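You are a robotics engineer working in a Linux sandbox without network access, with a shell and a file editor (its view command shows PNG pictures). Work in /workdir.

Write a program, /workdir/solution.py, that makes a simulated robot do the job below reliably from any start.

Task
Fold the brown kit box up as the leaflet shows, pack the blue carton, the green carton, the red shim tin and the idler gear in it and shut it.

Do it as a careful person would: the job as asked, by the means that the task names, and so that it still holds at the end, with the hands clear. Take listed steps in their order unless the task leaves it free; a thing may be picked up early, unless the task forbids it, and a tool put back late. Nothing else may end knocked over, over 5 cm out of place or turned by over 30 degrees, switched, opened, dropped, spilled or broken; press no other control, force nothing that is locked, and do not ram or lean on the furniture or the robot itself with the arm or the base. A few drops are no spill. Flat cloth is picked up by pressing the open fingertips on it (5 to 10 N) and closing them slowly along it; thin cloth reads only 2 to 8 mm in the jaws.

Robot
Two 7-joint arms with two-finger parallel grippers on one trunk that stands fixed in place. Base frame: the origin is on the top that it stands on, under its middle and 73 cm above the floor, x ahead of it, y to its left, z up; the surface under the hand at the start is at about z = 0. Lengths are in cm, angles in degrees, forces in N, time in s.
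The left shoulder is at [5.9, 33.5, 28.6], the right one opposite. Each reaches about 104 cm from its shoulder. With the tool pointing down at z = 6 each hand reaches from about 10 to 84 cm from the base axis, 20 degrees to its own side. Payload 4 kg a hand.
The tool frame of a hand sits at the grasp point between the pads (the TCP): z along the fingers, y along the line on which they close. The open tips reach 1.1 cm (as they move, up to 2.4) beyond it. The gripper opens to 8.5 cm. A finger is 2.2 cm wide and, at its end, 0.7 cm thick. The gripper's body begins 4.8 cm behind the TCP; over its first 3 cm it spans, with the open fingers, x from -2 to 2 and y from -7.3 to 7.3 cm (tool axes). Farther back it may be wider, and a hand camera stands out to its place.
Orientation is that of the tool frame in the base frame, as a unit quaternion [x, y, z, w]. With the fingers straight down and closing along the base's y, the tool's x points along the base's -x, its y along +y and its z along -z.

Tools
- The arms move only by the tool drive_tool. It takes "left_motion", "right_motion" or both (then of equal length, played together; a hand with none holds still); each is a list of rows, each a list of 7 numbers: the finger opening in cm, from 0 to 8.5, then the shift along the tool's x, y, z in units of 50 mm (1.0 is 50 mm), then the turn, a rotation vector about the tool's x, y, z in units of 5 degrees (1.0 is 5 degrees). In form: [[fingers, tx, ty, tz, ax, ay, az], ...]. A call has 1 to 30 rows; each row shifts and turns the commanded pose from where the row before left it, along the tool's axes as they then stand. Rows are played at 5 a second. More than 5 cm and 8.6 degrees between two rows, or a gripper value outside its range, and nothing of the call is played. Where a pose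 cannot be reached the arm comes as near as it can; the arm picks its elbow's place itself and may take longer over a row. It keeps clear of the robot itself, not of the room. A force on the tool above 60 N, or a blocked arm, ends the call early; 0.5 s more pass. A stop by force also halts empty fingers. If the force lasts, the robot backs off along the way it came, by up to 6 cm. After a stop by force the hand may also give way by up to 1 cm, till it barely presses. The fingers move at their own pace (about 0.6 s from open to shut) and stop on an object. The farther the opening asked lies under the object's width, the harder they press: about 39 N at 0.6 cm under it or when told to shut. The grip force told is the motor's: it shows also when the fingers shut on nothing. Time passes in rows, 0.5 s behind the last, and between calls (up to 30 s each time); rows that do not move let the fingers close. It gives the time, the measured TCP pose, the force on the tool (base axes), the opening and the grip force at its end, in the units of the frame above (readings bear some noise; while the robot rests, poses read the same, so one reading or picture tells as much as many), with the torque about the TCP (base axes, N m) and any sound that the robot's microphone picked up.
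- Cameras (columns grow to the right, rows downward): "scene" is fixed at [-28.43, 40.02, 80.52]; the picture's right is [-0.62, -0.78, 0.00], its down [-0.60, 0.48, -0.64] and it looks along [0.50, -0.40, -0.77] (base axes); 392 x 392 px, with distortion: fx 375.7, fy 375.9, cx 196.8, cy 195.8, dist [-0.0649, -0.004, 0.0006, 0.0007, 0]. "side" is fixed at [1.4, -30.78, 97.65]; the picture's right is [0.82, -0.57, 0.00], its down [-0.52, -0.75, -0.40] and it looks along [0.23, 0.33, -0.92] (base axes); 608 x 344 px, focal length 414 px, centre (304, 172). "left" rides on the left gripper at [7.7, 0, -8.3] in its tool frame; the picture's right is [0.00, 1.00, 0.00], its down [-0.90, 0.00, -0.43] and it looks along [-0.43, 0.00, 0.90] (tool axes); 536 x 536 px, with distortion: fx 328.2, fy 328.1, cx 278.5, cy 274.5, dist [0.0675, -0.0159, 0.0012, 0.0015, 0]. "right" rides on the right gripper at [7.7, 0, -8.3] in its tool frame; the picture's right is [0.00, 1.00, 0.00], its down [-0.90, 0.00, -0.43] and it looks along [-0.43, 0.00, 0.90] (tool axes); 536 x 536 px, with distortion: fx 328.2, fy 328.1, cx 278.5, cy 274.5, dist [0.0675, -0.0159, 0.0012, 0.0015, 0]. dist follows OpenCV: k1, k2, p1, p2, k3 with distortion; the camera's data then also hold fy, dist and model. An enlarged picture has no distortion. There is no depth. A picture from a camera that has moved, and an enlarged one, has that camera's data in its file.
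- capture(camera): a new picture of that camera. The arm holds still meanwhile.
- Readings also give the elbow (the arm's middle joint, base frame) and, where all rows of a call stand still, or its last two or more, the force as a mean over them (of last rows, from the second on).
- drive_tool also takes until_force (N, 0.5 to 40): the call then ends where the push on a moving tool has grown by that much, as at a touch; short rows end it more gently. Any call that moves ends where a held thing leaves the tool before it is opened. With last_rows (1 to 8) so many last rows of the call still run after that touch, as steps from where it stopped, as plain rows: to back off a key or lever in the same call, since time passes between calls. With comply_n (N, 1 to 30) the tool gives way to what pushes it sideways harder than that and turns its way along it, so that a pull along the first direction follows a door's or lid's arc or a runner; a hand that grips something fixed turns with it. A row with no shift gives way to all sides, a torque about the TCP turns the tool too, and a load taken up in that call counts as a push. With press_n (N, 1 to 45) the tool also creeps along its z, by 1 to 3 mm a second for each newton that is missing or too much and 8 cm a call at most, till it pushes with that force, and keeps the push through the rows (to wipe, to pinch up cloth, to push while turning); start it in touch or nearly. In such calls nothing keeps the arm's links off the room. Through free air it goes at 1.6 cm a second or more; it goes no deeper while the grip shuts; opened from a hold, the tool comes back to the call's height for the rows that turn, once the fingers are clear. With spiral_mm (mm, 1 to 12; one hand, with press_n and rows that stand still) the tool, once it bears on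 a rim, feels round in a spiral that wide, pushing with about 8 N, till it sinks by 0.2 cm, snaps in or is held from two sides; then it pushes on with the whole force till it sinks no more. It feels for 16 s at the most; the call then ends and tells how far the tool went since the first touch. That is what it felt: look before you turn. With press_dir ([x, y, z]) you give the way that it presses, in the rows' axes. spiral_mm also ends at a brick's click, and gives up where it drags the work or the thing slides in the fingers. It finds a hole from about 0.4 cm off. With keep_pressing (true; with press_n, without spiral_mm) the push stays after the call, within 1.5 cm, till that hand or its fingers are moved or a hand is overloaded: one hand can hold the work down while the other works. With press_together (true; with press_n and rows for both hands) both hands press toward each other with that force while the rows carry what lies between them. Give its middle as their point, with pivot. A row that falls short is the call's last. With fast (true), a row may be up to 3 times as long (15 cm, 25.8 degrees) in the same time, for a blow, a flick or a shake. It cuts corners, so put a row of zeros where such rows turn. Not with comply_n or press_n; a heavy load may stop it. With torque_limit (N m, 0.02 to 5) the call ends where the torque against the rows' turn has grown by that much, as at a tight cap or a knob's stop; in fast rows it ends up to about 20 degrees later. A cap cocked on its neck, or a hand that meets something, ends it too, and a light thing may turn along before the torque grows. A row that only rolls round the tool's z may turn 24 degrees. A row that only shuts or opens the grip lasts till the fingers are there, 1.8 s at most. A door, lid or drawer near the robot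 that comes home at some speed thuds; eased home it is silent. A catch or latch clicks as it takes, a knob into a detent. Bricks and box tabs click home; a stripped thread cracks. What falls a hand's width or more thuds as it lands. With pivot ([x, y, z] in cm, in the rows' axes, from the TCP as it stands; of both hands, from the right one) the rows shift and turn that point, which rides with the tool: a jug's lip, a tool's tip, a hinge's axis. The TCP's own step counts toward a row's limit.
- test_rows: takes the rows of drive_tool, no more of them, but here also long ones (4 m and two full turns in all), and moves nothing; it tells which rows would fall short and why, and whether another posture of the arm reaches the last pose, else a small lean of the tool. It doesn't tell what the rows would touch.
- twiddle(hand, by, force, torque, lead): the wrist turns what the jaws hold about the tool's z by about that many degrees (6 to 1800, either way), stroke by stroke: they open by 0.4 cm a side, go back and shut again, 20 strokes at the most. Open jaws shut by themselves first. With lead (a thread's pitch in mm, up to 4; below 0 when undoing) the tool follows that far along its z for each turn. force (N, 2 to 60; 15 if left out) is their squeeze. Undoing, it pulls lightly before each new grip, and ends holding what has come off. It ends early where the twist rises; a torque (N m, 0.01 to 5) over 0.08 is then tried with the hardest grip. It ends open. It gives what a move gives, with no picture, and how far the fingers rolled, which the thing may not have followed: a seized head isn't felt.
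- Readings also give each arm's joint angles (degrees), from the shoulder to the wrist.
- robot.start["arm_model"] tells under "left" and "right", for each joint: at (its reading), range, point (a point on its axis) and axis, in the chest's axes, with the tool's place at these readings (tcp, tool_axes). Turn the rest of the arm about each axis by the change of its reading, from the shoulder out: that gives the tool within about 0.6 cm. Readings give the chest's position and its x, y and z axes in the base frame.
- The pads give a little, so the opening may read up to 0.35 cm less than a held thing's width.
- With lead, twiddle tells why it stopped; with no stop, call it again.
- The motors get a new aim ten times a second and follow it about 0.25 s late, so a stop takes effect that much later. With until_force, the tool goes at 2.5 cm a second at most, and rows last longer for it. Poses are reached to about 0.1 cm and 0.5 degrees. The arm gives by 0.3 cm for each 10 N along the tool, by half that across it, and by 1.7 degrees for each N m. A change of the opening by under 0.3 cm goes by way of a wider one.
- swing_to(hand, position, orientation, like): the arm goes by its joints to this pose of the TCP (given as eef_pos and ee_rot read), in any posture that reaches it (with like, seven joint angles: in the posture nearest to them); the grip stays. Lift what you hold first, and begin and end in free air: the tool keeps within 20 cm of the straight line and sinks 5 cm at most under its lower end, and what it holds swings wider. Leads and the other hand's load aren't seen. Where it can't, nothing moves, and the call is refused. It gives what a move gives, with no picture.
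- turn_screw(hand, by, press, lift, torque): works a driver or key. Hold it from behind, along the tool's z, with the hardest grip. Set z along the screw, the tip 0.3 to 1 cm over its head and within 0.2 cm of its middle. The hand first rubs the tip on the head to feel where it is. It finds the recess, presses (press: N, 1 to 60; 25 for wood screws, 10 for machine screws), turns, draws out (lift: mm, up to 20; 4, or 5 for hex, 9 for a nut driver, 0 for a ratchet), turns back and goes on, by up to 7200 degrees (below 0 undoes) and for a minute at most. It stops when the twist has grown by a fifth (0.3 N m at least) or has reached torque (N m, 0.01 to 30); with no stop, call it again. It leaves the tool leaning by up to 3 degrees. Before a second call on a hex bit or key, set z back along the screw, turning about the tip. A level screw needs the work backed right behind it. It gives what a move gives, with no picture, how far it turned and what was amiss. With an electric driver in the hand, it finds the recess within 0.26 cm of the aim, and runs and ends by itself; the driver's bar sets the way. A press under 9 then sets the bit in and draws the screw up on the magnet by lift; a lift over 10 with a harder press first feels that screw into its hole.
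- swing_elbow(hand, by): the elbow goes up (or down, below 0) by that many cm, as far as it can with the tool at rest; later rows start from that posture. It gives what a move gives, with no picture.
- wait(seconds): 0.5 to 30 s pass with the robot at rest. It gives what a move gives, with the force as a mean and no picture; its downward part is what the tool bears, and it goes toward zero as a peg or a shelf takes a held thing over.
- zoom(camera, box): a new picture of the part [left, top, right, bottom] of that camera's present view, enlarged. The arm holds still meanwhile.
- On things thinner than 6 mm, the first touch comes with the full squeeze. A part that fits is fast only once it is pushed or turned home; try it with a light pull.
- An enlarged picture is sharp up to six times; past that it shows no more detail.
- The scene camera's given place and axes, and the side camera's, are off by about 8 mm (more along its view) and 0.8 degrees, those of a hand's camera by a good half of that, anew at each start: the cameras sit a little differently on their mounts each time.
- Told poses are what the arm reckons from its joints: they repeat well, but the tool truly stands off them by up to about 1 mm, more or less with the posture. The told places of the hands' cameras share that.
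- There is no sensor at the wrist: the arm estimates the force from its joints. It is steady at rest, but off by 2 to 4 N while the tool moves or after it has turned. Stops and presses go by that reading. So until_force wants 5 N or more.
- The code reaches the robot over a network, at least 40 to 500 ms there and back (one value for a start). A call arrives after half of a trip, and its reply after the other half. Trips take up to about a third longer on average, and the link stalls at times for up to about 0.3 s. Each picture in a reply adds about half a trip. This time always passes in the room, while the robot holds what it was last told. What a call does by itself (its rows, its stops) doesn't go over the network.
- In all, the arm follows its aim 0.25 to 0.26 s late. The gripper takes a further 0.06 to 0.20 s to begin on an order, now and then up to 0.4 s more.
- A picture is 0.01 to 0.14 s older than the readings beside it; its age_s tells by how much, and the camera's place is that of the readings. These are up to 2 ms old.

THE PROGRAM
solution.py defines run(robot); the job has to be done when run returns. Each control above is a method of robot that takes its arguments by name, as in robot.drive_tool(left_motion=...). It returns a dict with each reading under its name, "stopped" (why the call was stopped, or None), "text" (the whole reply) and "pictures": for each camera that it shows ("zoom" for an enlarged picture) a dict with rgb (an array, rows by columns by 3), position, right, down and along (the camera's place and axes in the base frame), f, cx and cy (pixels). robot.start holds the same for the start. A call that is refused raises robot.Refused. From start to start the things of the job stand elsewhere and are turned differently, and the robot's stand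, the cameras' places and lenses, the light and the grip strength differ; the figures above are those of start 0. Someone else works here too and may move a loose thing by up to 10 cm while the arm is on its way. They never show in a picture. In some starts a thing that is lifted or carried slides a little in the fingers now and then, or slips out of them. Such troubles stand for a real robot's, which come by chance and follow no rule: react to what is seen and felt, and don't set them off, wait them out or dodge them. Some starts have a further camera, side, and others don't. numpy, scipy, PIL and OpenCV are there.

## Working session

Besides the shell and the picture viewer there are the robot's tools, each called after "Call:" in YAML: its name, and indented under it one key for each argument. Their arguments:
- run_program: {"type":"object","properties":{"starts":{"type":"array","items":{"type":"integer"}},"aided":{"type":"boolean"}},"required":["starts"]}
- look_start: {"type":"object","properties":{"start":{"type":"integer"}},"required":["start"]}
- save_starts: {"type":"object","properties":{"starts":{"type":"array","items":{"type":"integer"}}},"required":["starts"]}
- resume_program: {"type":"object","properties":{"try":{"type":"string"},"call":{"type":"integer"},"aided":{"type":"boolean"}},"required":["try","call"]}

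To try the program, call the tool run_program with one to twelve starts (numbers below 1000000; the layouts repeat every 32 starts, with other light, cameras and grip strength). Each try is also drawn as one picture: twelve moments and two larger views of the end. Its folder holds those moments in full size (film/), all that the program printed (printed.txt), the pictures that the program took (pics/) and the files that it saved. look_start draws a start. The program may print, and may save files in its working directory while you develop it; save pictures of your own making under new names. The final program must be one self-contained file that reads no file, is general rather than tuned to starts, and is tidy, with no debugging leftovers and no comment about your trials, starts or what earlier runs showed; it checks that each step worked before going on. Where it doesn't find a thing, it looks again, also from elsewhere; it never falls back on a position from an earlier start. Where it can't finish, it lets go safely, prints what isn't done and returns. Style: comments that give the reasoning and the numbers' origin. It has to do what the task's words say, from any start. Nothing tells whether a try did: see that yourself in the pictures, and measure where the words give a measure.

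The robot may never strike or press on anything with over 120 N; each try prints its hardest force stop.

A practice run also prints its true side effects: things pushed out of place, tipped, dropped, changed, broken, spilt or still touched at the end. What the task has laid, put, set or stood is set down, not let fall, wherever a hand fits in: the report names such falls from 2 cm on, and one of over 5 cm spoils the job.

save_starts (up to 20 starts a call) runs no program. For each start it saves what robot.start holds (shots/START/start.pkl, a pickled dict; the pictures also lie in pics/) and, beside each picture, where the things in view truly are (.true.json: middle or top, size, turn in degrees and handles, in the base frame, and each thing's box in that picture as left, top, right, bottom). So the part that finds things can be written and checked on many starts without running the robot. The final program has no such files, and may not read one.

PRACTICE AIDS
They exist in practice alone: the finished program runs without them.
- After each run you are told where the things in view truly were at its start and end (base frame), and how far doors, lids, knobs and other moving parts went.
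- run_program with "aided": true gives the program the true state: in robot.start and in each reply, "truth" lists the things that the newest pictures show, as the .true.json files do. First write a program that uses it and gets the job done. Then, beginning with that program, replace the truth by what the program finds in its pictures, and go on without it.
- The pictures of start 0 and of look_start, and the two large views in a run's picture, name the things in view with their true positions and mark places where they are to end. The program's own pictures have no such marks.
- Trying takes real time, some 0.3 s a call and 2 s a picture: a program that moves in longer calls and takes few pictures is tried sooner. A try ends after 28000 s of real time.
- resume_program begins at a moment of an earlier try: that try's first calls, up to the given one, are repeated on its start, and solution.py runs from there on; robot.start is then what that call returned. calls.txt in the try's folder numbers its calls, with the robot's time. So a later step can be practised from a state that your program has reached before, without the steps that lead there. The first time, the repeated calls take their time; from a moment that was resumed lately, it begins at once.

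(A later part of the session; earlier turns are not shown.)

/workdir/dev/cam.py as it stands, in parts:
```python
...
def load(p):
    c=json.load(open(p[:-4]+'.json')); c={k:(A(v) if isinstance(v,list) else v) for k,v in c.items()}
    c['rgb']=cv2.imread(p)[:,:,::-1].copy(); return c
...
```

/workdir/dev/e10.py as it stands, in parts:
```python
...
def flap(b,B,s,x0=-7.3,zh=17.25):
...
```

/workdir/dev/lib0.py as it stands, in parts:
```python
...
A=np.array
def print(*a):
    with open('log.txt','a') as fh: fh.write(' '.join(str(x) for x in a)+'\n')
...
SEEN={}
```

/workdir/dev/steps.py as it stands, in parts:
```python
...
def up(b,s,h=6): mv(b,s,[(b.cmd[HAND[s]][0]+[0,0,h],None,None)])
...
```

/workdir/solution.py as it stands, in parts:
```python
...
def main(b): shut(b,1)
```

Call:
resume_program:
  try: "036_start31"
  call: 215
  aided: true

```text
start 31: the program ran to its end; ended at 416 s after 17 calls; force stops 0; side effects: none; picture: runs/038_start31/film.png
truly, at the start (base frame, cm): brown kit box middle [25.8, 4.0, 0.2], turned 92.0 degrees; blue carton middle [17.8, -17.1, 1.0], turned 82.0 degrees; brown kit box inside top [25.6, 4.0, 0.3], turned 92.0 degrees; green carton middle [8.0, -22.8, 0.9], turned -4.0 degrees; red shim tin middle [28.8, 34.9, 0.9], turned 161.0 degrees; idler gear middle [22.3, 24.4, 0.9], turned -35.0 degrees; brown kit box left front ear middle [35.5, -6.9, 0.2], turned to -0.0 degrees (shut 90.0, open 0.0); brown kit box wall top middle [37.3, 4.5, 0.2], turned to -0.0 degrees (shut 90.0, open 0.0); brown kit box front wall middle [34.9, 4.4, 0.2], turned to -0.0 degrees (shut 90.0, open 0.0); brown kit box inner wall middle [39.8, 4.6, 0.2], turned to -0.0 degrees (shut 90.0, open 0.0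); brown kit box left side middle [26.2, -7.3, 0.2], turned to 0.0 degrees (shut 90.0, open 0.0); brown kit box right front ear middle [34.6, 15.7, 0.2], turned to -0.0 degrees (shut 90.0, open 0.0); brown kit box left back ear middle [17.2, -7.6, 0.2], turned to 0.0 degrees (shut 90.0, open 0.0); brown kit box back wall middle [16.7, 3.7, 0.2], turned to -0.0 degrees (shut 90.0, open 0.0); brown kit box right side middle [25.4, 15.4, 0.2], turned to 0.0 degrees (shut 90.0, open 0.0); brown kit box right back ear middle [16.4, 15.0, 0.2], turned to 0.0 degrees (shut 90.0, open 0.0)
truly, at the end (base frame, cm): brown kit box middle [33.4, 2.0, 0.2], turned 92.0 degrees; blue carton middle [30.6, -1.7, 1.3], turned 92.0 degrees; brown kit box inside top [33.2, 2.0, 0.3], turned 92.0 degrees; green carton middle [36.1, 5.5, 1.2], turned -88.0 degrees; red shim tin middle [30.5, 5.2, 1.2], turned 163.0 degrees; idler gear middle [35.8, -1.5, 1.2], turned -64.0 degrees; brown kit box back wall middle [26.4, 1.7, 2.3], turned to 87.1 degrees (shut 90.0, open 0.0); brown kit box left back ear middle [27.0, -5.0, 2.3], turned to 89.4 degrees (shut 90.0, open 0.0); brown kit box lid middle [32.7, 1.9, 4.5], turned to 92.7 degrees (shut 90.0, open 0.0); brown kit box left lid wing middle [33.3, -6.5, 2.9], turned to 98.9 degrees (shut 90.0, open 0.0); brown kit box right back ear middle [26.5, 8.4, 2.3], turned to 89.5 degrees (shut 90.0, open 0.0); brown kit box left side middle [33.7, -7.2, 2.3], turned to 90.5 degrees (shut 90.0, open 0.0); brown kit box right lid wing middle [32.6, 10.3, 2.9], turned to 102.8 degrees (shut 90.0, open 0.0); brown kit box lid flap middle [39.1, 2.2, 2.8], turned to 86.7 degrees (shut 90.0, open 0.0); brown kit box right side middle [33.0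, 11.1, 2.3], turned to 89.0 degrees (shut 90.0, open 0.0); brown kit box inner wall middle [39.6, 2.2, 2.4], turned to 97.9 degrees (shut 90.0, open 0.0)
truly, parts that move: brown kit box left front ear turns from 90 (shut) to 0 (open) degrees: -0 at the start, -0 to 89.6 on the way, 89.6 at the end; brown kit box wall top turns from 90 (shut) to 0 (open) degrees: -0 at the start, -0 to 81 on the way, 81 at the end; brown kit box front wall turns from 90 (shut) to 0 (open) degrees: -0 at the start, -0 to 89.4 on the way, 89.4 at the end; brown kit box inner wall turns from 90 (shut) to 0 (open) degrees: -0 at the start, -0 to 97.9 on the way, 97.9 at the end; brown kit box left side turns from 90 (shut) to 0 (open) degrees: 0 at the start, 0 to 90.6 on the way, 90.5 at the end; brown kit box right front ear turns from 90 (shut) to 0 (open) degrees: -0 at the start, -0 to -0 on the way, -0 at the end; brown kit box left back ear turns from 90 (shut) to 0 (open) degrees: 0 at the start, 0 to 90 on the way, 89.4 at the end; brown kit box back wall turns from 90 (shut) to 0 (open) degrees: -0 at the start, -0 to 90.6 on the way, 87.1 at the end
```

```bash
cd /workdir; ./lg 300; ./vw 3 400 2>&1 | head -1
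```

```text
/workdir/runs/038_start31
23:20:15
fork t389.7 l[-18.5,-0.1,7.4]F[-1,3,-3.0] r[7.9,-4,3.0]F[1,1,1.0] [32.6,1.9,0.2] 92  bw=40 fw=89 iw=98 lfe=90 llw=99 ls=91 lf=45 rlw=104 wt=81
90 t392.7 l[-3,-0,14.0]F[-2,3,-1.0] [32.6,1.9,0.2] 92  bw=86 lid=7 lf=51
40 t395.3 l[5.1,-0.1,10.3]F[-3,4,-0.0] [32.6,1.9,0.2] 92  lid=49 rs=89
backed t398.8 l[5.1,-0.1,10.4]F[-0,3,-0.0] r[-7.9,-2,2.9]F[-1,2,2.0] [33.0,1.9,0.2] 92  bw=91 lbe=90 rbe=90
27 t400.5 l[4.4,-0.1,9.9]F[-1,4,-1.0] r[-7.8,-2,2.9]F[0,0,3.0] [33.2,1.9,0.2] 92  lid=61
(25, 75) t403.0 l[4.4,-0.1,8.9]F[2,4,1.0] [33.1,1.9,0.2] 92  bw=89 lid=66 lf=72
(22, 112) t404.8 l[4.3,-0,8.3]F[3,1,1.0] [33.1,1.9,0.2] 92  bw=86 lid=71 lf=98
(11, 112) t406.5 l[4.7,-0,6.1]F[5,2,-1.0] [33.1,1.9,0.2] 92  lid=82 lf=101
open t408.9 l[6,-0.1,6.4]F[-1,4,-2.0] [33.4,2.0,0.2] 92  lf=92
down t410.7 l[6.3,-0.1,4.3]F[-0,2,-0.0] [33.4,2.0,0.2] 92  lid=93 lf=87
off t415.7 l[4,17.9,14.0]F[-3,3,-2.0] [33.4,2.0,0.2] 92  
232 415.8 s zoom
```

View /workdir/v/a.png

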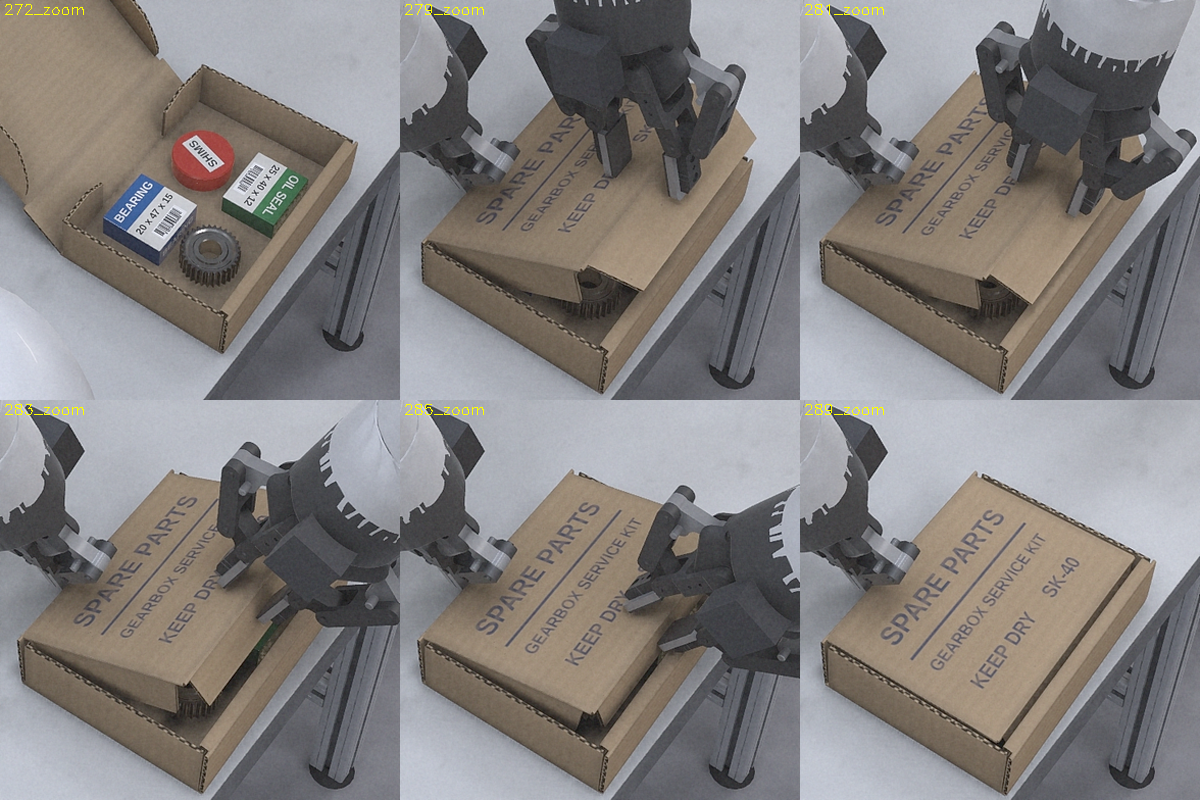

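```bash
cd /workdir; cp dev/e13.py dev/shut_ok.py
cat dev/cam.py; python3 -c "
from PIL import Image; print(Image.open('/workdir/v/scenes.png').size)"
```

```text
import cv2,json,numpy as np
A=np.array
def load(p):
    c=json.load(open(p[:-4]+'.json')); c={k:(A(v) if isinstance(v,list) else v) for k,v in c.items()}
    c['rgb']=cv2.imread(p)[:,:,::-1].copy(); return c
def proj(c,P):
    d=np.asarray(P,float)-c['position']; z=d@c['along']; x=d@c['right']/z; y=d@c['down']/z
    if 'dist' in c:
        k1,k2,p1,p2,k3=c['dist']; r2=x*x+y*y; s=1+k1*r2+k2*r2**2+k3*r2**3
        x,y=x*s+2*p1*x*y+p2*(r2+2*x*x),y*s+p1*(r2+2*y*y)+2*p2*x*y
    return np.stack([c['cx']+c['f']*x,c['cy']+c.get('fy',c['f'])*y],-1)
(1800, 1200)
```

View /workdir/v/scenes.png

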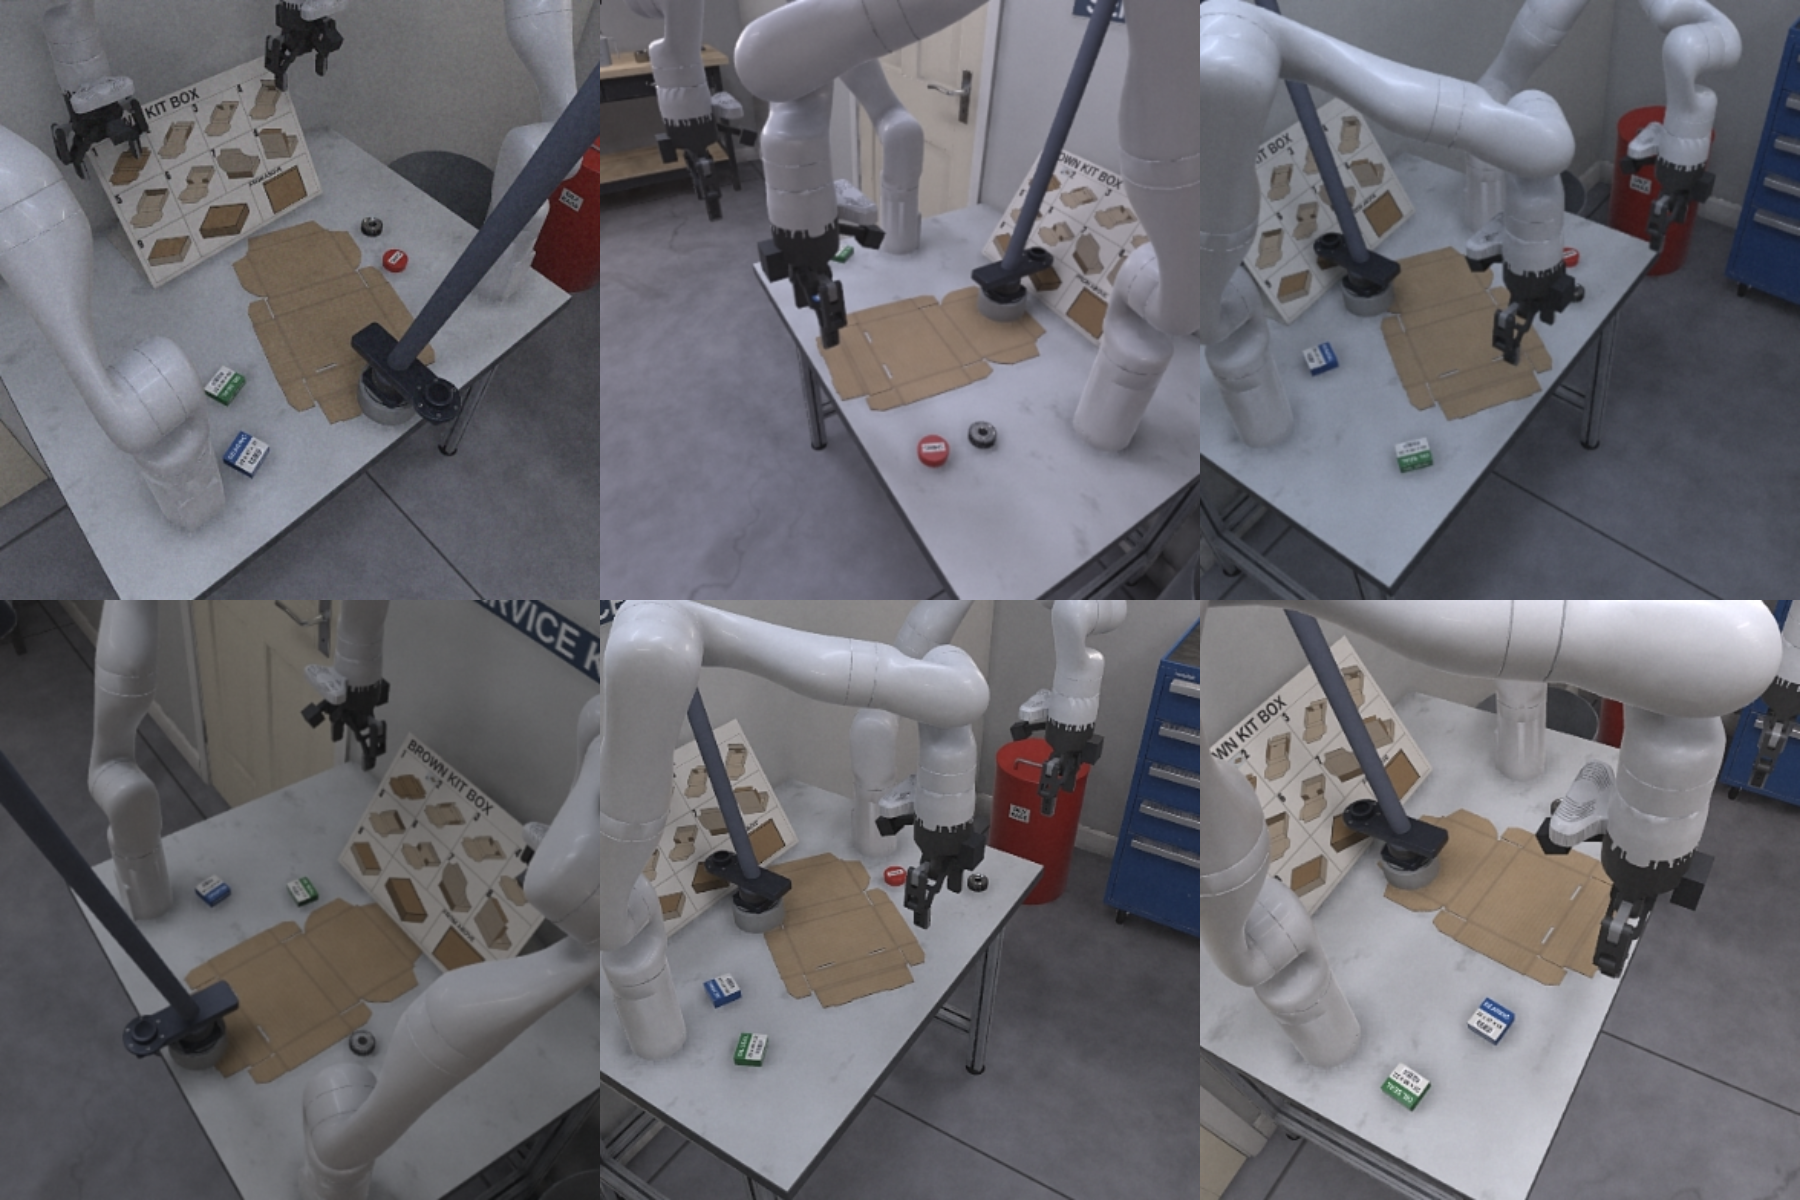

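```bash
cd /workdir
for r in 021 022 023 024 025; do echo "== $r"; sed -n '/^def main/,$p' runs/${r}_start31/solution.py | grep -v '^ *snap' | cut -c1-200 | if [ $r = 021 ]; then head -0; else cat; fi; cut -c1-150 runs/${r}_start31/log.txt; done
```

```text
== 021
held t125.5 l[18.6,0,0.5]F[-1,4,-4.0] r[-3.5,-0,0.7]F[-2,-3,19.0] [31.4,1.4,0.2] 94  lbe=-30 lfe=82 ls=83 rs=78 wt=15
(15, 1.5) t126.8 l[16.7,0,1.8]F[6,4,-3.0] [31.4,1.4,0.2] 94  iw=2 lbe=-30 lfe=82 ls=83 rfe=78 rs=78 wt=20
(13.5, 2.5) t128.0 l[15.8,0,3.2]F[12,5,4.0] [31.3,1.4,0.2] 94  iw=10 lbe=-30 lfe=82 ls=83 rfe=78 rs=78 wt=34
(12, 3.5) t129.2 l[14,0,4.4]F[8,7,8.0] [31.3,1.4,0.2] 94  iw=14 lbe=-30 lfe=82 ls=83 rfe=78 rs=78 wt=56
(11, 4) t130.2 l[12.3,0.1,4.1]F[1,4,-2.0] [31.3,1.4,0.2] 94  fw=6 iw=11 lbe=-30 lfe=82 ls=83 rfe=78 rs=78 wt=75
10,100 t131.5 l[11.3,0,5.1]F[2,5,-4.0] [31.3,1.4,0.1] 94  fw=18 iw=10 lbe=-30 lfe=82 ls=83 rfe=78 rs=78 wt=75
30,95 t132.6 l[9.8,-0,6.1]F[2,4,-3.0] [31.3,1.4,0.1] 94  fw=34 iw=10 lbe=-30 lfe=82 ls=83 rfe=78 rs=78 wt=75
50,90 t133.8 l[7.8,0,6.5]F[2,5,-3.0] [31.3,1.4,0.1] 94  fw=50 iw=10 lbe=-30 lfe=82 ls=83 rfe=78 rs=78 wt=76
70,85 t135.0 l[5.8,-0.1,6.4]F[1,4,-2.0] [31.3,1.4,0.1] 94  fw=66 iw=10 lbe=-30 lfe=85 ls=83 rfe=87 rs=77 wt=77
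85,82 t136.2 l[4.2,-0,5.7]F[1,4,-3.0] [31.3,1.4,0.1] 94  fw=81 iw=10 lbe=-30 lfe=95 ls=83 rfe=106 rs=79 wt=75
90,82 t137.0 l[3.8,-0,5.5]F[-0,4,-0.0] [31.3,1.4,0.1] 94  fw=85 iw=10 lbe=-30 lfe=99 ls=84 rfe=111 rs=81 wt=75
90,88 t138.4 l[2.1,-0.1,5.0]F[-0,5,1.0] [31.3,1.4,0.1] 94  fw=91 iw=13 lbe=-30 lfe=102 ls=86 rfe=106 rs=85 wt=72
90,105 t139.4 l[2.1,-0,4.0]F[-2,5,2.0] [31.3,1.4,0.1] 94  fw=91 iw=13 lbe=-30 lfe=100 ls=90 rfe=100 rs=90 wt=87
90,120 t140.4 l[2.3,-0,3.2]F[-4,5,2.0] [31.3,1.4,0.1] 94  fw=91 iw=15 lbe=-30 lfe=92 ls=91 rfe=92 rs=91 wt=98
90,135 t141.4 l[2.7,-0,2.5]F[-5,4,3.0] [31.3,1.4,0.1] 94  fw=91 iw=31 lbe=-30 lfe=92 ls=91 rfe=91 rs=91 wt=99
90,150 t142.4 l[3.2,-0,1.9]F[-4,3,2.0] [31.3,1.4,0.1] 94  fw=91 iw=47 lbe=-30 lfe=91 ls=91 rfe=90 rs=91 wt=99
90,165 t143.3 l[3.7,-0,1.6]F[-8,4,4.0] [31.4,1.4,0.1] 94  fw=90 iw=56 lbe=-30 lfe=90 ls=91 rfe=90 rs=91 wt=98
90,180 t144.3 l[4.2,-0,1.6]F[-14,5,8.0] [31.7,1.5,0.1] 94  fw=89 iw=59 lbe=-30 lfe=90 ls=91 rfe=90 rs=91 wt=98
90,190 t145.1 l[4.5,-0.1,1.7]F[-17,4,8.0] [32.0,1.5,0.2] 94  fw=88 iw=60 lbe=-30 lfe=90 ls=91 rfe=90 rs=91 wt=98
back t146.4 l[3.9,0,1.6]F[-3,4,-2.0] [32.0,1.5,0.2] 94  fw=88 iw=52 lbe=-30 lfe=90 ls=91 rfe=90 rs=90 wt=97
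== 022
def main(b):
    B=Box(b); s=1
    W=lambda x,z,l=0,o=1.1:B.w([x,0,z],lean(x=l),0,(o,0,2.39))
    mv(b,-1,[(b.cmd['right'][0]-[0,0,.45],None,None)],step=.3); rep(b,B,'held')
    for x in (4.8,5.2,5.6,6,6.4,6.8):
        mv(b,s,[W(x,1.9)],step=.7); rep(b,B,x)
    mv(b,s,[W(4,1.9),W(3,7)],step=.7); rep(b,B,'back',s);snap(b,B.c+[5,0,3],24)
held t147.6 l[3.3,-0,1.5]F[-4,4,-1.0] r[-3.6,0,0.7]F[2,0,26.0] [32.0,1.5,0.1] 94  fw=88 iw=52 lbe=-30 lfe=90 ls=91 rfe=90 rs=90 wt=97
4.8 t148.3 l[3.5,0,1.8]F[-7,3,-4.0] r[-3.6,0,0.7]F[3,0,26.0] [32.0,1.5,0.1] 94  fw=88 iw=54 lbe=-30 lfe=90 ls=91 rfe=90 rs=90 wt=97
5.2 t149.1 l[3.8,0,1.8]F[-7,4,-4.0] r[-3.6,0,0.7]F[3,0,26.0] [32.0,1.5,0.1] 94  fw=88 iw=59 lbe=-30 lfe=90 ls=91 rfe=90 rs=90 wt=97
5.6 t149.9 l[4,0,1.8]F[-11,4,-3.0] r[-3.6,0,0.7]F[3,0,27.0] [32.0,1.5,0.1] 94  fw=88 iw=60 lbe=-30 lfe=90 ls=91 rfe=90 rs=90 wt=97
6 t150.7 l[4,-0,1.8]F[-16,4,-0.0] r[-3.6,0.1,0.7]F[4,0,26.0] [32.0,1.5,0.1] 93  fw=88 iw=60 lbe=-30 lfe=90 ls=91 rfe=90 rs=90 wt=97
6.4 t151.5 l[4.3,-0.1,2.0]F[-17,2,3.0] r[-3.4,0.1,0.7]F[6,-0,24.0] [32.3,1.5,0.1] 93  fw=88 iw=62 lbe=-30 lfe=90 ls=91 rfe=90 rs=90 wt=96
6.8 t152.2 l[4.4,-0.1,2.0]F[-21,3,4.0] r[-3.3,0.1,0.7]F[8,0,23.0] [32.4,1.5,0.1] 93  fw=88 iw=62 lbe=-30 lfe=90 ls=91 rfe=90 rs=90 wt=96
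back t155.2 l[2,-0.1,7.0]F[-2,4,-3.0] [32.3,1.5,0.1] 93  fw=51 iw=33 lbe=-30 lfe=87 ls=90 rfe=81 rs=82 wt=57
== 023
def main(b):
    B=Box(b); s=1
    W=lambda x,z,l=0,o=1.1:B.w([x,0,z],lean(x=l),0,(o,0,2.39))
    mv(b,-1,[(b.cmd['right'][0]-[0,0,.7],None,None)],step=.3); rep(b,B,'held')
    for x,z in ((4.3,.5),(4.8,.8),(5.4,1),(6,1.1),(6.6,1.1),(7.2,1.1),(7.8,1.1),(8.4,1.1)):
        mv(b,s,[W(x,z)],step=.7); rep(b,B,x)
    mv(b,s,[W(5,1.1),W(4,7)],step=.7); rep(b,B,'back',s);snap(b,B.c+[5,0,3],24)
held t147.9 l[3.3,-0,1.5]F[-4,4,-1.0] r[-3.6,0,0.7]F[2,-1,33.0] [32.0,1.5,0.1] 94  fw=88 iw=52 lbe=-30 lfe=90 ls=91 rs=90 wt=97
4.3 t148.9 l[3.1,-0,0.4]F[-4,4,-3.0] r[-3.6,0,0.7]F[2,-2,34.0] [32.0,1.5,0.1] 94  fw=88 iw=56 lbe=-30 lfe=90 ls=91 rs=90 wt=97
4.8 t149.7 l[3.4,0.1,0.5]F[-7,2,-5.0] r[-3.6,0,0.7]F[3,-2,34.0] [32.0,1.5,0.1] 94  fw=88 iw=60 lbe=-30 lfe=90 ls=91 rs=90 wt=97
5.4 t150.5 l[3.5,0.1,0.6]F[-14,4,-7.0] r[-3.6,0,0.7]F[2,-1,34.0] [32.0,1.5,0.1] 94  fw=88 iw=61 lbe=-30 lfe=90 ls=91 rs=90 wt=97
6 t151.3 l[3.8,0.1,0.6]F[-18,3,-7.0] r[-3.4,0.1,0.7]F[5,-2,33.0] [32.2,1.5,0.1] 93  fw=88 iw=62 lbe=-30 lfe=90 ls=91 rs=90 wt=96
6.6 t152.0 l[4.6,0,1.0]F[-18,3,-1.0] r[-3.1,0.2,0.7]F[9,0,30.0] [32.6,1.6,0.1] 93  fw=88 iw=78 lbe=-30 lfe=90 ls=91 rs=90 wt=86
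7.2 t152.8 l[4.7,0,1.0]F[-24,3,1.0] r[-3.1,0.2,0.7]F[10,0,31.0] [32.6,1.6,0.1] 93  fw=88 iw=83 lbe=-30 lfe=90 ls=91 rs=90 wt=82
7.8 t153.6 l[5.2,0,1.1]F[-26,4,2.0] r[-3,0.2,0.7]F[12,0,29.0] [32.8,1.6,0.1] 93  fw=89 iw=95 lbe=-30 lfe=90 ls=91 rs=90 wt=75
8.4 t154.4 l[6.1,-0,1.1]F[-23,3,2.0] r[-2.9,0.2,0.7]F[12,0,30.0] [33.1,1.6,0.1] 92  fw=90 iw=108 lbe=-30 lfe=90 ls=91 rs=90 wt=70
back t157.8 l[3,-0.1,7.0]F[-2,4,-4.0] [32.8,1.6,0.1] 92  fw=90 iw=108 lbe=-30 lfe=90 ls=91 rs=90 wt=70
== 024
def main(b):
    B=Box(b); s=1
    b.look('right')
    W=lambda x,z,g=0,yaw=0:B.w([x,0,z],lean(yaw=yaw),g)
    mv(b,s,[W(6.6,7),W(6.6,5.2)])
    for z in (4.7,4.4,4.1):
        mv(b,s,[W(6.6,z)],step=.7); rep(b,B,z)
    mv(b,s,[W(6.6,7)]); rep(b,B,'up')
    free(b,-1)
    mv(b,s,[W(6.6,7,3,90),W(6.6,1,3,90)]); rep(b,B,'astride')
    r=mv(b,s,[W(6.6,1,0,90)],hold=3); rep(b,B,f"pinch {b.last['left_finger_gap']}"); print(r['text'])
    mv(b,s,[W(6.6,1,3,90)],hold=3); rep(b,B,'open')
  NOTE taken
4.7 t160.2 l[6.6,-0,4.8]F[-2,4,-1.0] r[-4.1,-0,0.7]F[10,-1,32.0] [32.8,1.6,0.1] 92  fw=90 iw=108 lbe=-30 lfe=90 ls=91 rs=90 wt=70
4.4 t161.0 l[6.6,-0,4.8]F[-4,6,6.0] r[-4.1,-0,0.7]F[9,-1,32.0] [32.7,1.6,0.1] 92  fw=90 iw=108 lbe=-30 lfe=90 ls=91 rs=90 wt=70
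4.1 t161.8 l[6.6,-0,4.8]F[-5,7,12.0] r[-4.1,-0,0.7]F[9,-1,32.0] [32.7,1.6,0.1] 92  fw=90 iw=108 lbe=-30 lfe=90 ls=91 rs=90 wt=70
up t162.6 l[6.6,-0.1,7.0]F[-0,5,-4.0] r[-4.1,-0,0.7]F[9,-1,32.0] [32.7,1.6,0.1] 92  fw=90 iw=108 lbe=-30 lfe=90 ls=91 rs=90 wt=70
astride t167.8 l[6.6,-0,1.0]F[-2,2,-2.0] r[-4.8,-0.2,4.3]F[-1,-1,2.0] [32.2,1.3,0.2] 92  fw=90 iw=108 lbe=-30 lfe=90 ls=91 rs=90 wt=70
pinch 0.91 t169.6 l[6.6,-0,1.0]F[-1,2,-3.0] r[-4.8,-0.2,4.3]F[-1,-1,1.0] [32.8,1.4,0.2] 92  fw=90 iw=110 lbe=-31 lfe=90 ls=91 rs=89 wt=71
t: 169.6
left_eef_pos: [39.41, 1.81, 3.37]
left_ee_rot: [0.695, 0.719, 0.001, 0.001]
left_ft_force: [-0.8, 2.4, -3.2]
left_mean force: [-2.03, 2.19, -2.35]
left_moment: [-0.59, -0.37, -0.2]
left_finger_gap: 0.91
left_finger_force: 22.7
left_joint angles: [54.8, 42.0, 17.9, 104.5, -20.2, 36.4, -116.7]
left_elbow: [22.82, 10.2, 59.69]
right_eef_pos: [27.19, 0.38, 6.41]
right_ee_rot: [0.684, -0.684, 0.002, -0.254]
right_ft_force: [-1.3, -1.4, 1.1]
right_mean force: [-1.11, -0.97, 1.49]
right_moment: [0.0, -0.3, -0.23]
right_finger_gap: 0.0
right_finger_force: 18.4
right_joint angles: [37.3, 37.9, -38.2, 142.0, -55.3, -39.2, -96.3]
right_elbow: [26.71, -18.11, 62.0]
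left joints allow a turn about the tool's z of: [360.0, -90.0]
chest position: [-0.01, -0.02, 28.6]
chest axes: [[1.0, 0.0, 0.0], [0.0, 1.0, 0.0], [0.0, 0.0, 1.0]]
open t171.4 l[6.6,-0,1.0]F[-1,3,-2.0] r[-4.8,-0.2,4.3]F[-1,-1,1.0] [32.9,1.4,0.2] 92  fw=90 iw=103 lbe=-31 lfe=90 ls=91 rs=89 wt=75
== 025
def main(b):
    B=Box(b); s=1
    W=lambda x,z,g=0,yaw=90:B.w([x,0,z],lean(yaw=yaw),g)
    mv(b,s,[W(6.6,6,3),W(6.6,6,0),W(6.6,5.2)],hold=2)
    for z in (4.6,4.4,4.1,3.8):
        r=mv(b,s,[W(6.6,z)],step=.7); rep(b,B,z,s); print({k:v for k,v in r.items() if not k.startswith(('left','right','chest','text','truth'))})
    mv(b,s,[W(6.6,7)]); rep(b,B,'up')
    b.look('right')
4.6 t174.7 l[6.6,-0,4.7]F[-1,2,-0.0] [32.9,1.4,0.2] 92  fw=90 iw=101 lbe=-31 lfe=90 ls=91 rs=89 wt=78
{'stopped': None, 't': 174.7, 'pictures': {}}
  NOTE heard: click, click
4.4 t175.4 l[6.6,-0,4.6]F[-2,2,3.0] [32.9,1.4,0.2] 92  fw=89 iw=98 lbe=-31 lfe=90 ls=91 rs=89 wt=81
{'stopped': None, 't': 175.4, 'heard': 'click, click', 'pictures': {}}
4.1 t176.2 l[6.7,-0,4.6]F[-3,4,8.0] [32.9,1.4,0.2] 92  fw=89 iw=98 lbe=-31 lfe=90 ls=91 rs=89 wt=81
{'stopped': None, 't': 176.2, 'pictures': {}}
3.8 t177.0 l[6.7,-0,4.6]F[-3,5,14.0] [32.9,1.4,0.3] 92 1 fw=89 iw=98 lbe=-31 lfe=90 ls=91 rs=89 wt=81
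{'stopped': None, 't': 177.0, 'pictures': {}}
up t177.8 l[6.7,0,7.0]F[-0,3,-4.0] r[-4.9,-0,4.3]F[-2,-2,1.0] [32.9,1.4,0.2] 92  fw=89 iw=98 lbe=-31 lfe=90 ls=91 rs=89 wt=81
  NOTE taken
```

```bash
mkdir -p /workdir/src; cd /workdir/src
cat > 1_base.py <<'E'
"""Fold the brown kit box from its flat blank, pack four parts in it and shut it.

The leaflet's order is kept: sides up, front ears in, front wall up and its inner wall
rolled into the slots, back ears in, back wall and lid up, wings and flap in; then the parts
go in and the lid is tucked shut.  Mostly one hand holds the box while the other folds.

Creased card springs back to a little over half of the angle it was bent to, so each panel
that has to stand by itself is bent far past a right angle.  Only the lid's flap is left
springy: its push against the front wall is what keeps the lid shut.

Between steps both hand cameras look at the box, and a hinged model of it is fitted to its
outline.  That gives the place for the next step and shows whether the last one worked.

Units are cm, degrees, N and s.  The box frame has its origin under the middle of the
bottom, X toward the front wall, Y to the left.  A side s is +1 (left) or -1 (right).
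"""
import re
from collections import namedtuple

import cv2
import numpy as np
from scipy import ndimage
from scipy.optimize import least_squares
from scipy.spatial.transform import Rotation

LEFT, RIGHT = 1, -1
SIDES = (LEFT, RIGHT)
HAND = {LEFT: "left", RIGHT: "right"}


class Trouble(Exception):
    """A step did not go as planned; it may be tried again."""


class GiveUp(Exception):
    """The job cannot be finished."""


# ---------------------------------------------------------------- geometry

def vec(*values):
    return np.array(values, float)


def sin(degrees):
    return np.sin(np.radians(degrees))


def cos(degrees):
    return np.cos(np.radians(degrees))


def polar(radius, degrees):
    return radius * vec(cos(degrees), sin(degrees))


def bearing(v):
    return np.degrees(np.arctan2(v[1], v[0]))


def wrap(degrees):
    return (degrees + 180) % 360 - 180


def turn(axis, degrees):
    """Rotation matrix about the axis 'x', 'y' or 'z'."""
    i, j = {"x": (1, 2), "y": (2, 0), "z": (0, 1)}[axis]
    R = np.eye(3)
    R[i, i] = R[j, j] = cos(degrees)
    R[i, j], R[j, i] = -sin(degrees), sin(degrees)
    return R


def down(yaw=0, x=0, y=0):
    """Fingers down, the camera toward `yaw`, the wrist leaning toward +X and +Y by x and y."""
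    return turn("x", -y) @ turn("y", x) @ turn("z", yaw) @ np.diag([1.0, -1.0, -1.0])


# The fingertips, from the gripper's data and from touching the table with them.
OPEN = 8.5
PAD = 0.65          # a pad's thickness, so half that of the shut fingers
HALF_WIDTH = 1.1    # half a finger's width


def tip_reach(gap):
    """How far the tips stand beyond the TCP: they swing forward as they close."""
    return np.interp(gap, [1, 3, 4, 5, 6, 7, 8, 8.5], [2.39, 2.33, 2.22, 2.07, 1.87, 1.61, 1.29, 1.1])


# A waypoint: TCP, tool axes, finger opening, and the longest row on the way there.
Way = namedtuple("Way", "p R gap step", defaults=(4.5,))


class Frame(namedtuple("Frame", "x y heading")):
    """A place and a heading on the table."""

    def world(self, points):
        return np.asarray(points, float) @ turn("z", self.heading).T + (self.x, self.y, 0)

    def local(self, points):
        return (np.asarray(points, float) - (self.x, self.y, 0)) @ turn("z", self.heading)

    def way(self, point, R, gap=0.0, step=4.5, at=(0, 0)):
        """The waypoint that brings the fingertips' spot `at` (tool x, y) to `point`."""
        R = turn("z", self.heading) @ R
        return Way(self.world(point) - R @ vec(*at, tip_reach(gap)), R, gap, step)


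TABLE = Frame(0, 0, 0)


# ---------------------------------------------------------------- arms

class Chain:
    """One arm's kinematics, from the model that the robot gives of itself."""

    def __init__(self, start, hand):
        model, chest = start["arm_model"][hand], vec(*start["chest position"])
        self.at = vec(*model["at"])
        self.points = np.array(model["point"]) + chest
        self.axes = np.array(model["axis"], float)
        self.axes /= np.linalg.norm(self.axes, axis=1, keepdims=True)
        self.tcp, self.tool = vec(*model["tcp"]) + chest, np.array(model["tool_axes"]).T
        self.shoulder = self.points[1]
        self.hand_length = np.linalg.norm(self.points[5] - self.tcp)

    def wrist(self, way):
        return way.p - self.hand_length * way.R[:, 2]

    def forward(self, joints):
        """TCP, tool axes, and each joint's point and axis at these joint angles."""
        R, shift, points, axes = np.eye(3), np.zeros(3), [], []
        turns = Rotation.from_rotvec(self.axes * np.radians(joints - self.at)[:, None]).as_matrix()
        for point, axis, Q in zip(self.points, self.axes, turns):
            points.append(R @ point + shift)
            axes.append(R @ axis)
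            shift, R = R @ (point - Q @ point) + shift, R @ Q
        return R @ self.tcp + shift, R @ self.tool, np.array(points), np.array(axes)

    def posture(self, way):
        """Joint angles for a waypoint with the elbow straight up (third joint at zero)."""
        joints = vec(-bearing(self.wrist(way) - self.shoulder), 25, 0, 100, 0, 55, 0)
        for _ in range(60):
            p, R, points, axes = self.forward(joints)
            error = np.r_[(way.p - p) / self.hand_length,
                          Rotation.from_matrix(way.R @ R.T).as_rotvec(), -np.radians(joints[2])]
            J = np.r_[np.cross(axes, p - points).T / self.hand_length, axes.T, np.eye(7)[2:3]]
            change = np.linalg.solve(J.T @ J + 1e-4 * np.eye(7), J.T @ error)
            largest = np.abs(change).max()
            if largest < 1e-3:
                break
            joints += np.degrees(change) * min(1, 0.4 / largest)
        return wrap(joints)


class Arms:
    """Drives the hands through absolute waypoints, keeping track of their commanded poses."""

    def __init__(self, robot):
        self.robot, self.reading, self.clicks = robot, robot.start, 0
        self.chain = {s: Chain(robot.start, HAND[s]) for s in SIDES}
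        self.aim = {s: Way(*self.pose(s), min(self.gap(s), OPEN)) for s in SIDES}

    def pose(self, s):
        return (vec(*self.reading[HAND[s] + "_eef_pos"]),
                Rotation.from_quat(self.reading[HAND[s] + "_ee_rot"]).as_matrix())

    def gap(self, s):
        return self.reading[HAND[s] + "_finger_gap"]

    def sync(self):
        """Take the measured poses for the commanded ones: true in free air and after a stop."""
        self.aim = {s: Way(*self.pose(s), self.aim[s].gap) for s in SIDES}

    def call(self, control, **arguments):
        try:
            reply = getattr(self.robot, control)(**arguments)
        except self.robot.Refused as refusal:
            raise Trouble(f"{control} was refused: {refusal}") from None
        if "left_eef_pos" in reply:
            self.reading = reply
        self.clicks += str(reply.get("heard", "")).count("click")
        return reply

    @staticmethod
    def rows(start, end, count):
        """`count` equal rows for a straight move between two waypoints."""
        twist = Rotation.from_matrix(start.R.T @ end.R).as_rotvec() / count
        rows = []
        for i in range(count):
            R = start.R @ Rotation.from_rotvec(twist * i).as_matrix()
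            gap = np.clip(start.gap + (end.gap - start.gap) * (i + 1) / count, 0, OPEN)
            rows.append(np.r_[gap, R.T @ (end.p - start.p) / count / 5, np.degrees(twist) / 5].tolist())
        return rows

    @staticmethod
    def row_count(start, end):
        angle = np.degrees(Rotation.from_matrix(start.R.T @ end.R).magnitude())
        return int(np.ceil(max(np.linalg.norm(end.p - start.p) / end.step, angle / 8.4, 1) - 1e-6))

    def move(self, paths, wait=0.0, **options):
        """Play {side: waypoints}; the hands reach their n-th waypoints together."""
        rows, stage, aim = {s: [] for s in paths}, [], dict(self.aim)
        for i in range(max(map(len, paths.values())) + round(wait * 5)):
            goal = {s: path[min(i, len(path) - 1)] for s, path in paths.items()}
            count = max(self.row_count(aim[s], goal[s]) for s in paths)
            for s in paths:
                rows[s] += self.rows(aim[s], goal[s], count)
            stage += [i] * count
            aim.update(goal)
        for first in range(0, len(stage), 30):
            motions = {HAND[s] + "_motion": rows[s][first:first + 30] for s in paths}
            reply = self.call("drive_tool", **motions, **options)
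            why = reply["stopped"] or ("out of reach" in reply["text"] and "a pose is out of reach")
            if not why:
                continue
            told = re.search(r"row (\d+)", reply["stopped"] or reply["text"])
            row = min(first + (int(told[1]) if told else 30), len(stage)) - 1
            for s in paths:
                self.aim[s] = self.aim[s]._replace(gap=rows[s][row][0])
            self.sync()
            if "left the tool" in why:
                # Card that yields between the fingers also ends a call this way, so go on:
                # the finger gap tells the caller whether something is really lost.
                rest = {s: path[min(stage[row], len(path) - 1):] for s, path in paths.items()}
                self.move(rest, wait, **options)
            elif "as was asked" not in why:
                raise Trouble(why)
            return
        self.aim = aim

    def grip(self, s, gap=0.0):
        """Open or shut one hand where it stands; gives the opening that it reaches."""
        self.move({s: [self.aim[s]._replace(gap=gap)]}, wait=0.2)
        return self.gap(s)

    def above(self, s, height):
        """The waypoint straight above a hand's commanded pose."""
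        return self.aim[s]._replace(p=self.aim[s].p + (0, 0, height), step=4.5)

    def can_reach(self, s, path):
        rows = [self.rows(a, b, 1)[0] for a, b in zip([self.aim[s]] + path, path)]
        return "fall short" not in self.call("test_rows", **{HAND[s] + "_motion": rows})["text"]

    def swing(self, s, way):
        self.call("swing_to", hand=HAND[s], position=way.p.tolist(),
                  orientation=Rotation.from_matrix(way.R).as_quat().tolist(),
                  like=self.chain[s].posture(way).tolist())
        self.sync()

    def park(self, paths):
        """Move to rest in free air.  Elbows wander during rows, so set them upright again."""
        self.move(paths, wait=0.2)
        for s, path in paths.items():
            drift = self.chain[s].posture(path[-1]) - self.reading[HAND[s] + "_joint angles"]
            if np.abs(drift).max() > 20:
                self.swing(s, path[-1])


E
cat > 2_model.py <<'E'
# ---------------------------------------------------------------- the box and the parts

# Creases and panel widths, measured on rectified pictures of the flat blank.
CARD = 0.3
WALL_X, WALL_Y, WALL = 6.9, 9.15, 4.3   # the bottom's half length and width, a wall's height
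EAR_X = 6.6                             # the ears' creases
TOP_X, INNER_X, END_X = 11.25, 11.9, 16.2   # the front wall's two top creases and its cut end
LID, FLAP = 12.8, 3.4                   # lengths of the lid and of its flap
WING_Y = 8.7                            # the wings' creases
DOUBLE_X = 6.6                          # middle of the finished, three-ply front wall

# Size (length, width, height) and whether the part is round.
PARTS = {
    "blue carton": ((5.0, 5.0, 2.0), False),
    "green carton": ((5.2, 4.4, 1.8), False),
    "red shim tin": ((4.8, 4.8, 1.8), True),
    "idler gear": ((4.1, 4.1, 1.7), True),
}

# Where the box is worked on.  The trunk's bracket ends at x = 7; the table may end at
# x = 35, or the leaflet rise from x = 43; and a wrist cannot come within 25 cm of its shoulder.
FLAT_PLACE = Frame(22.5, 0, 0)      # a hand still fits beyond the flat front end
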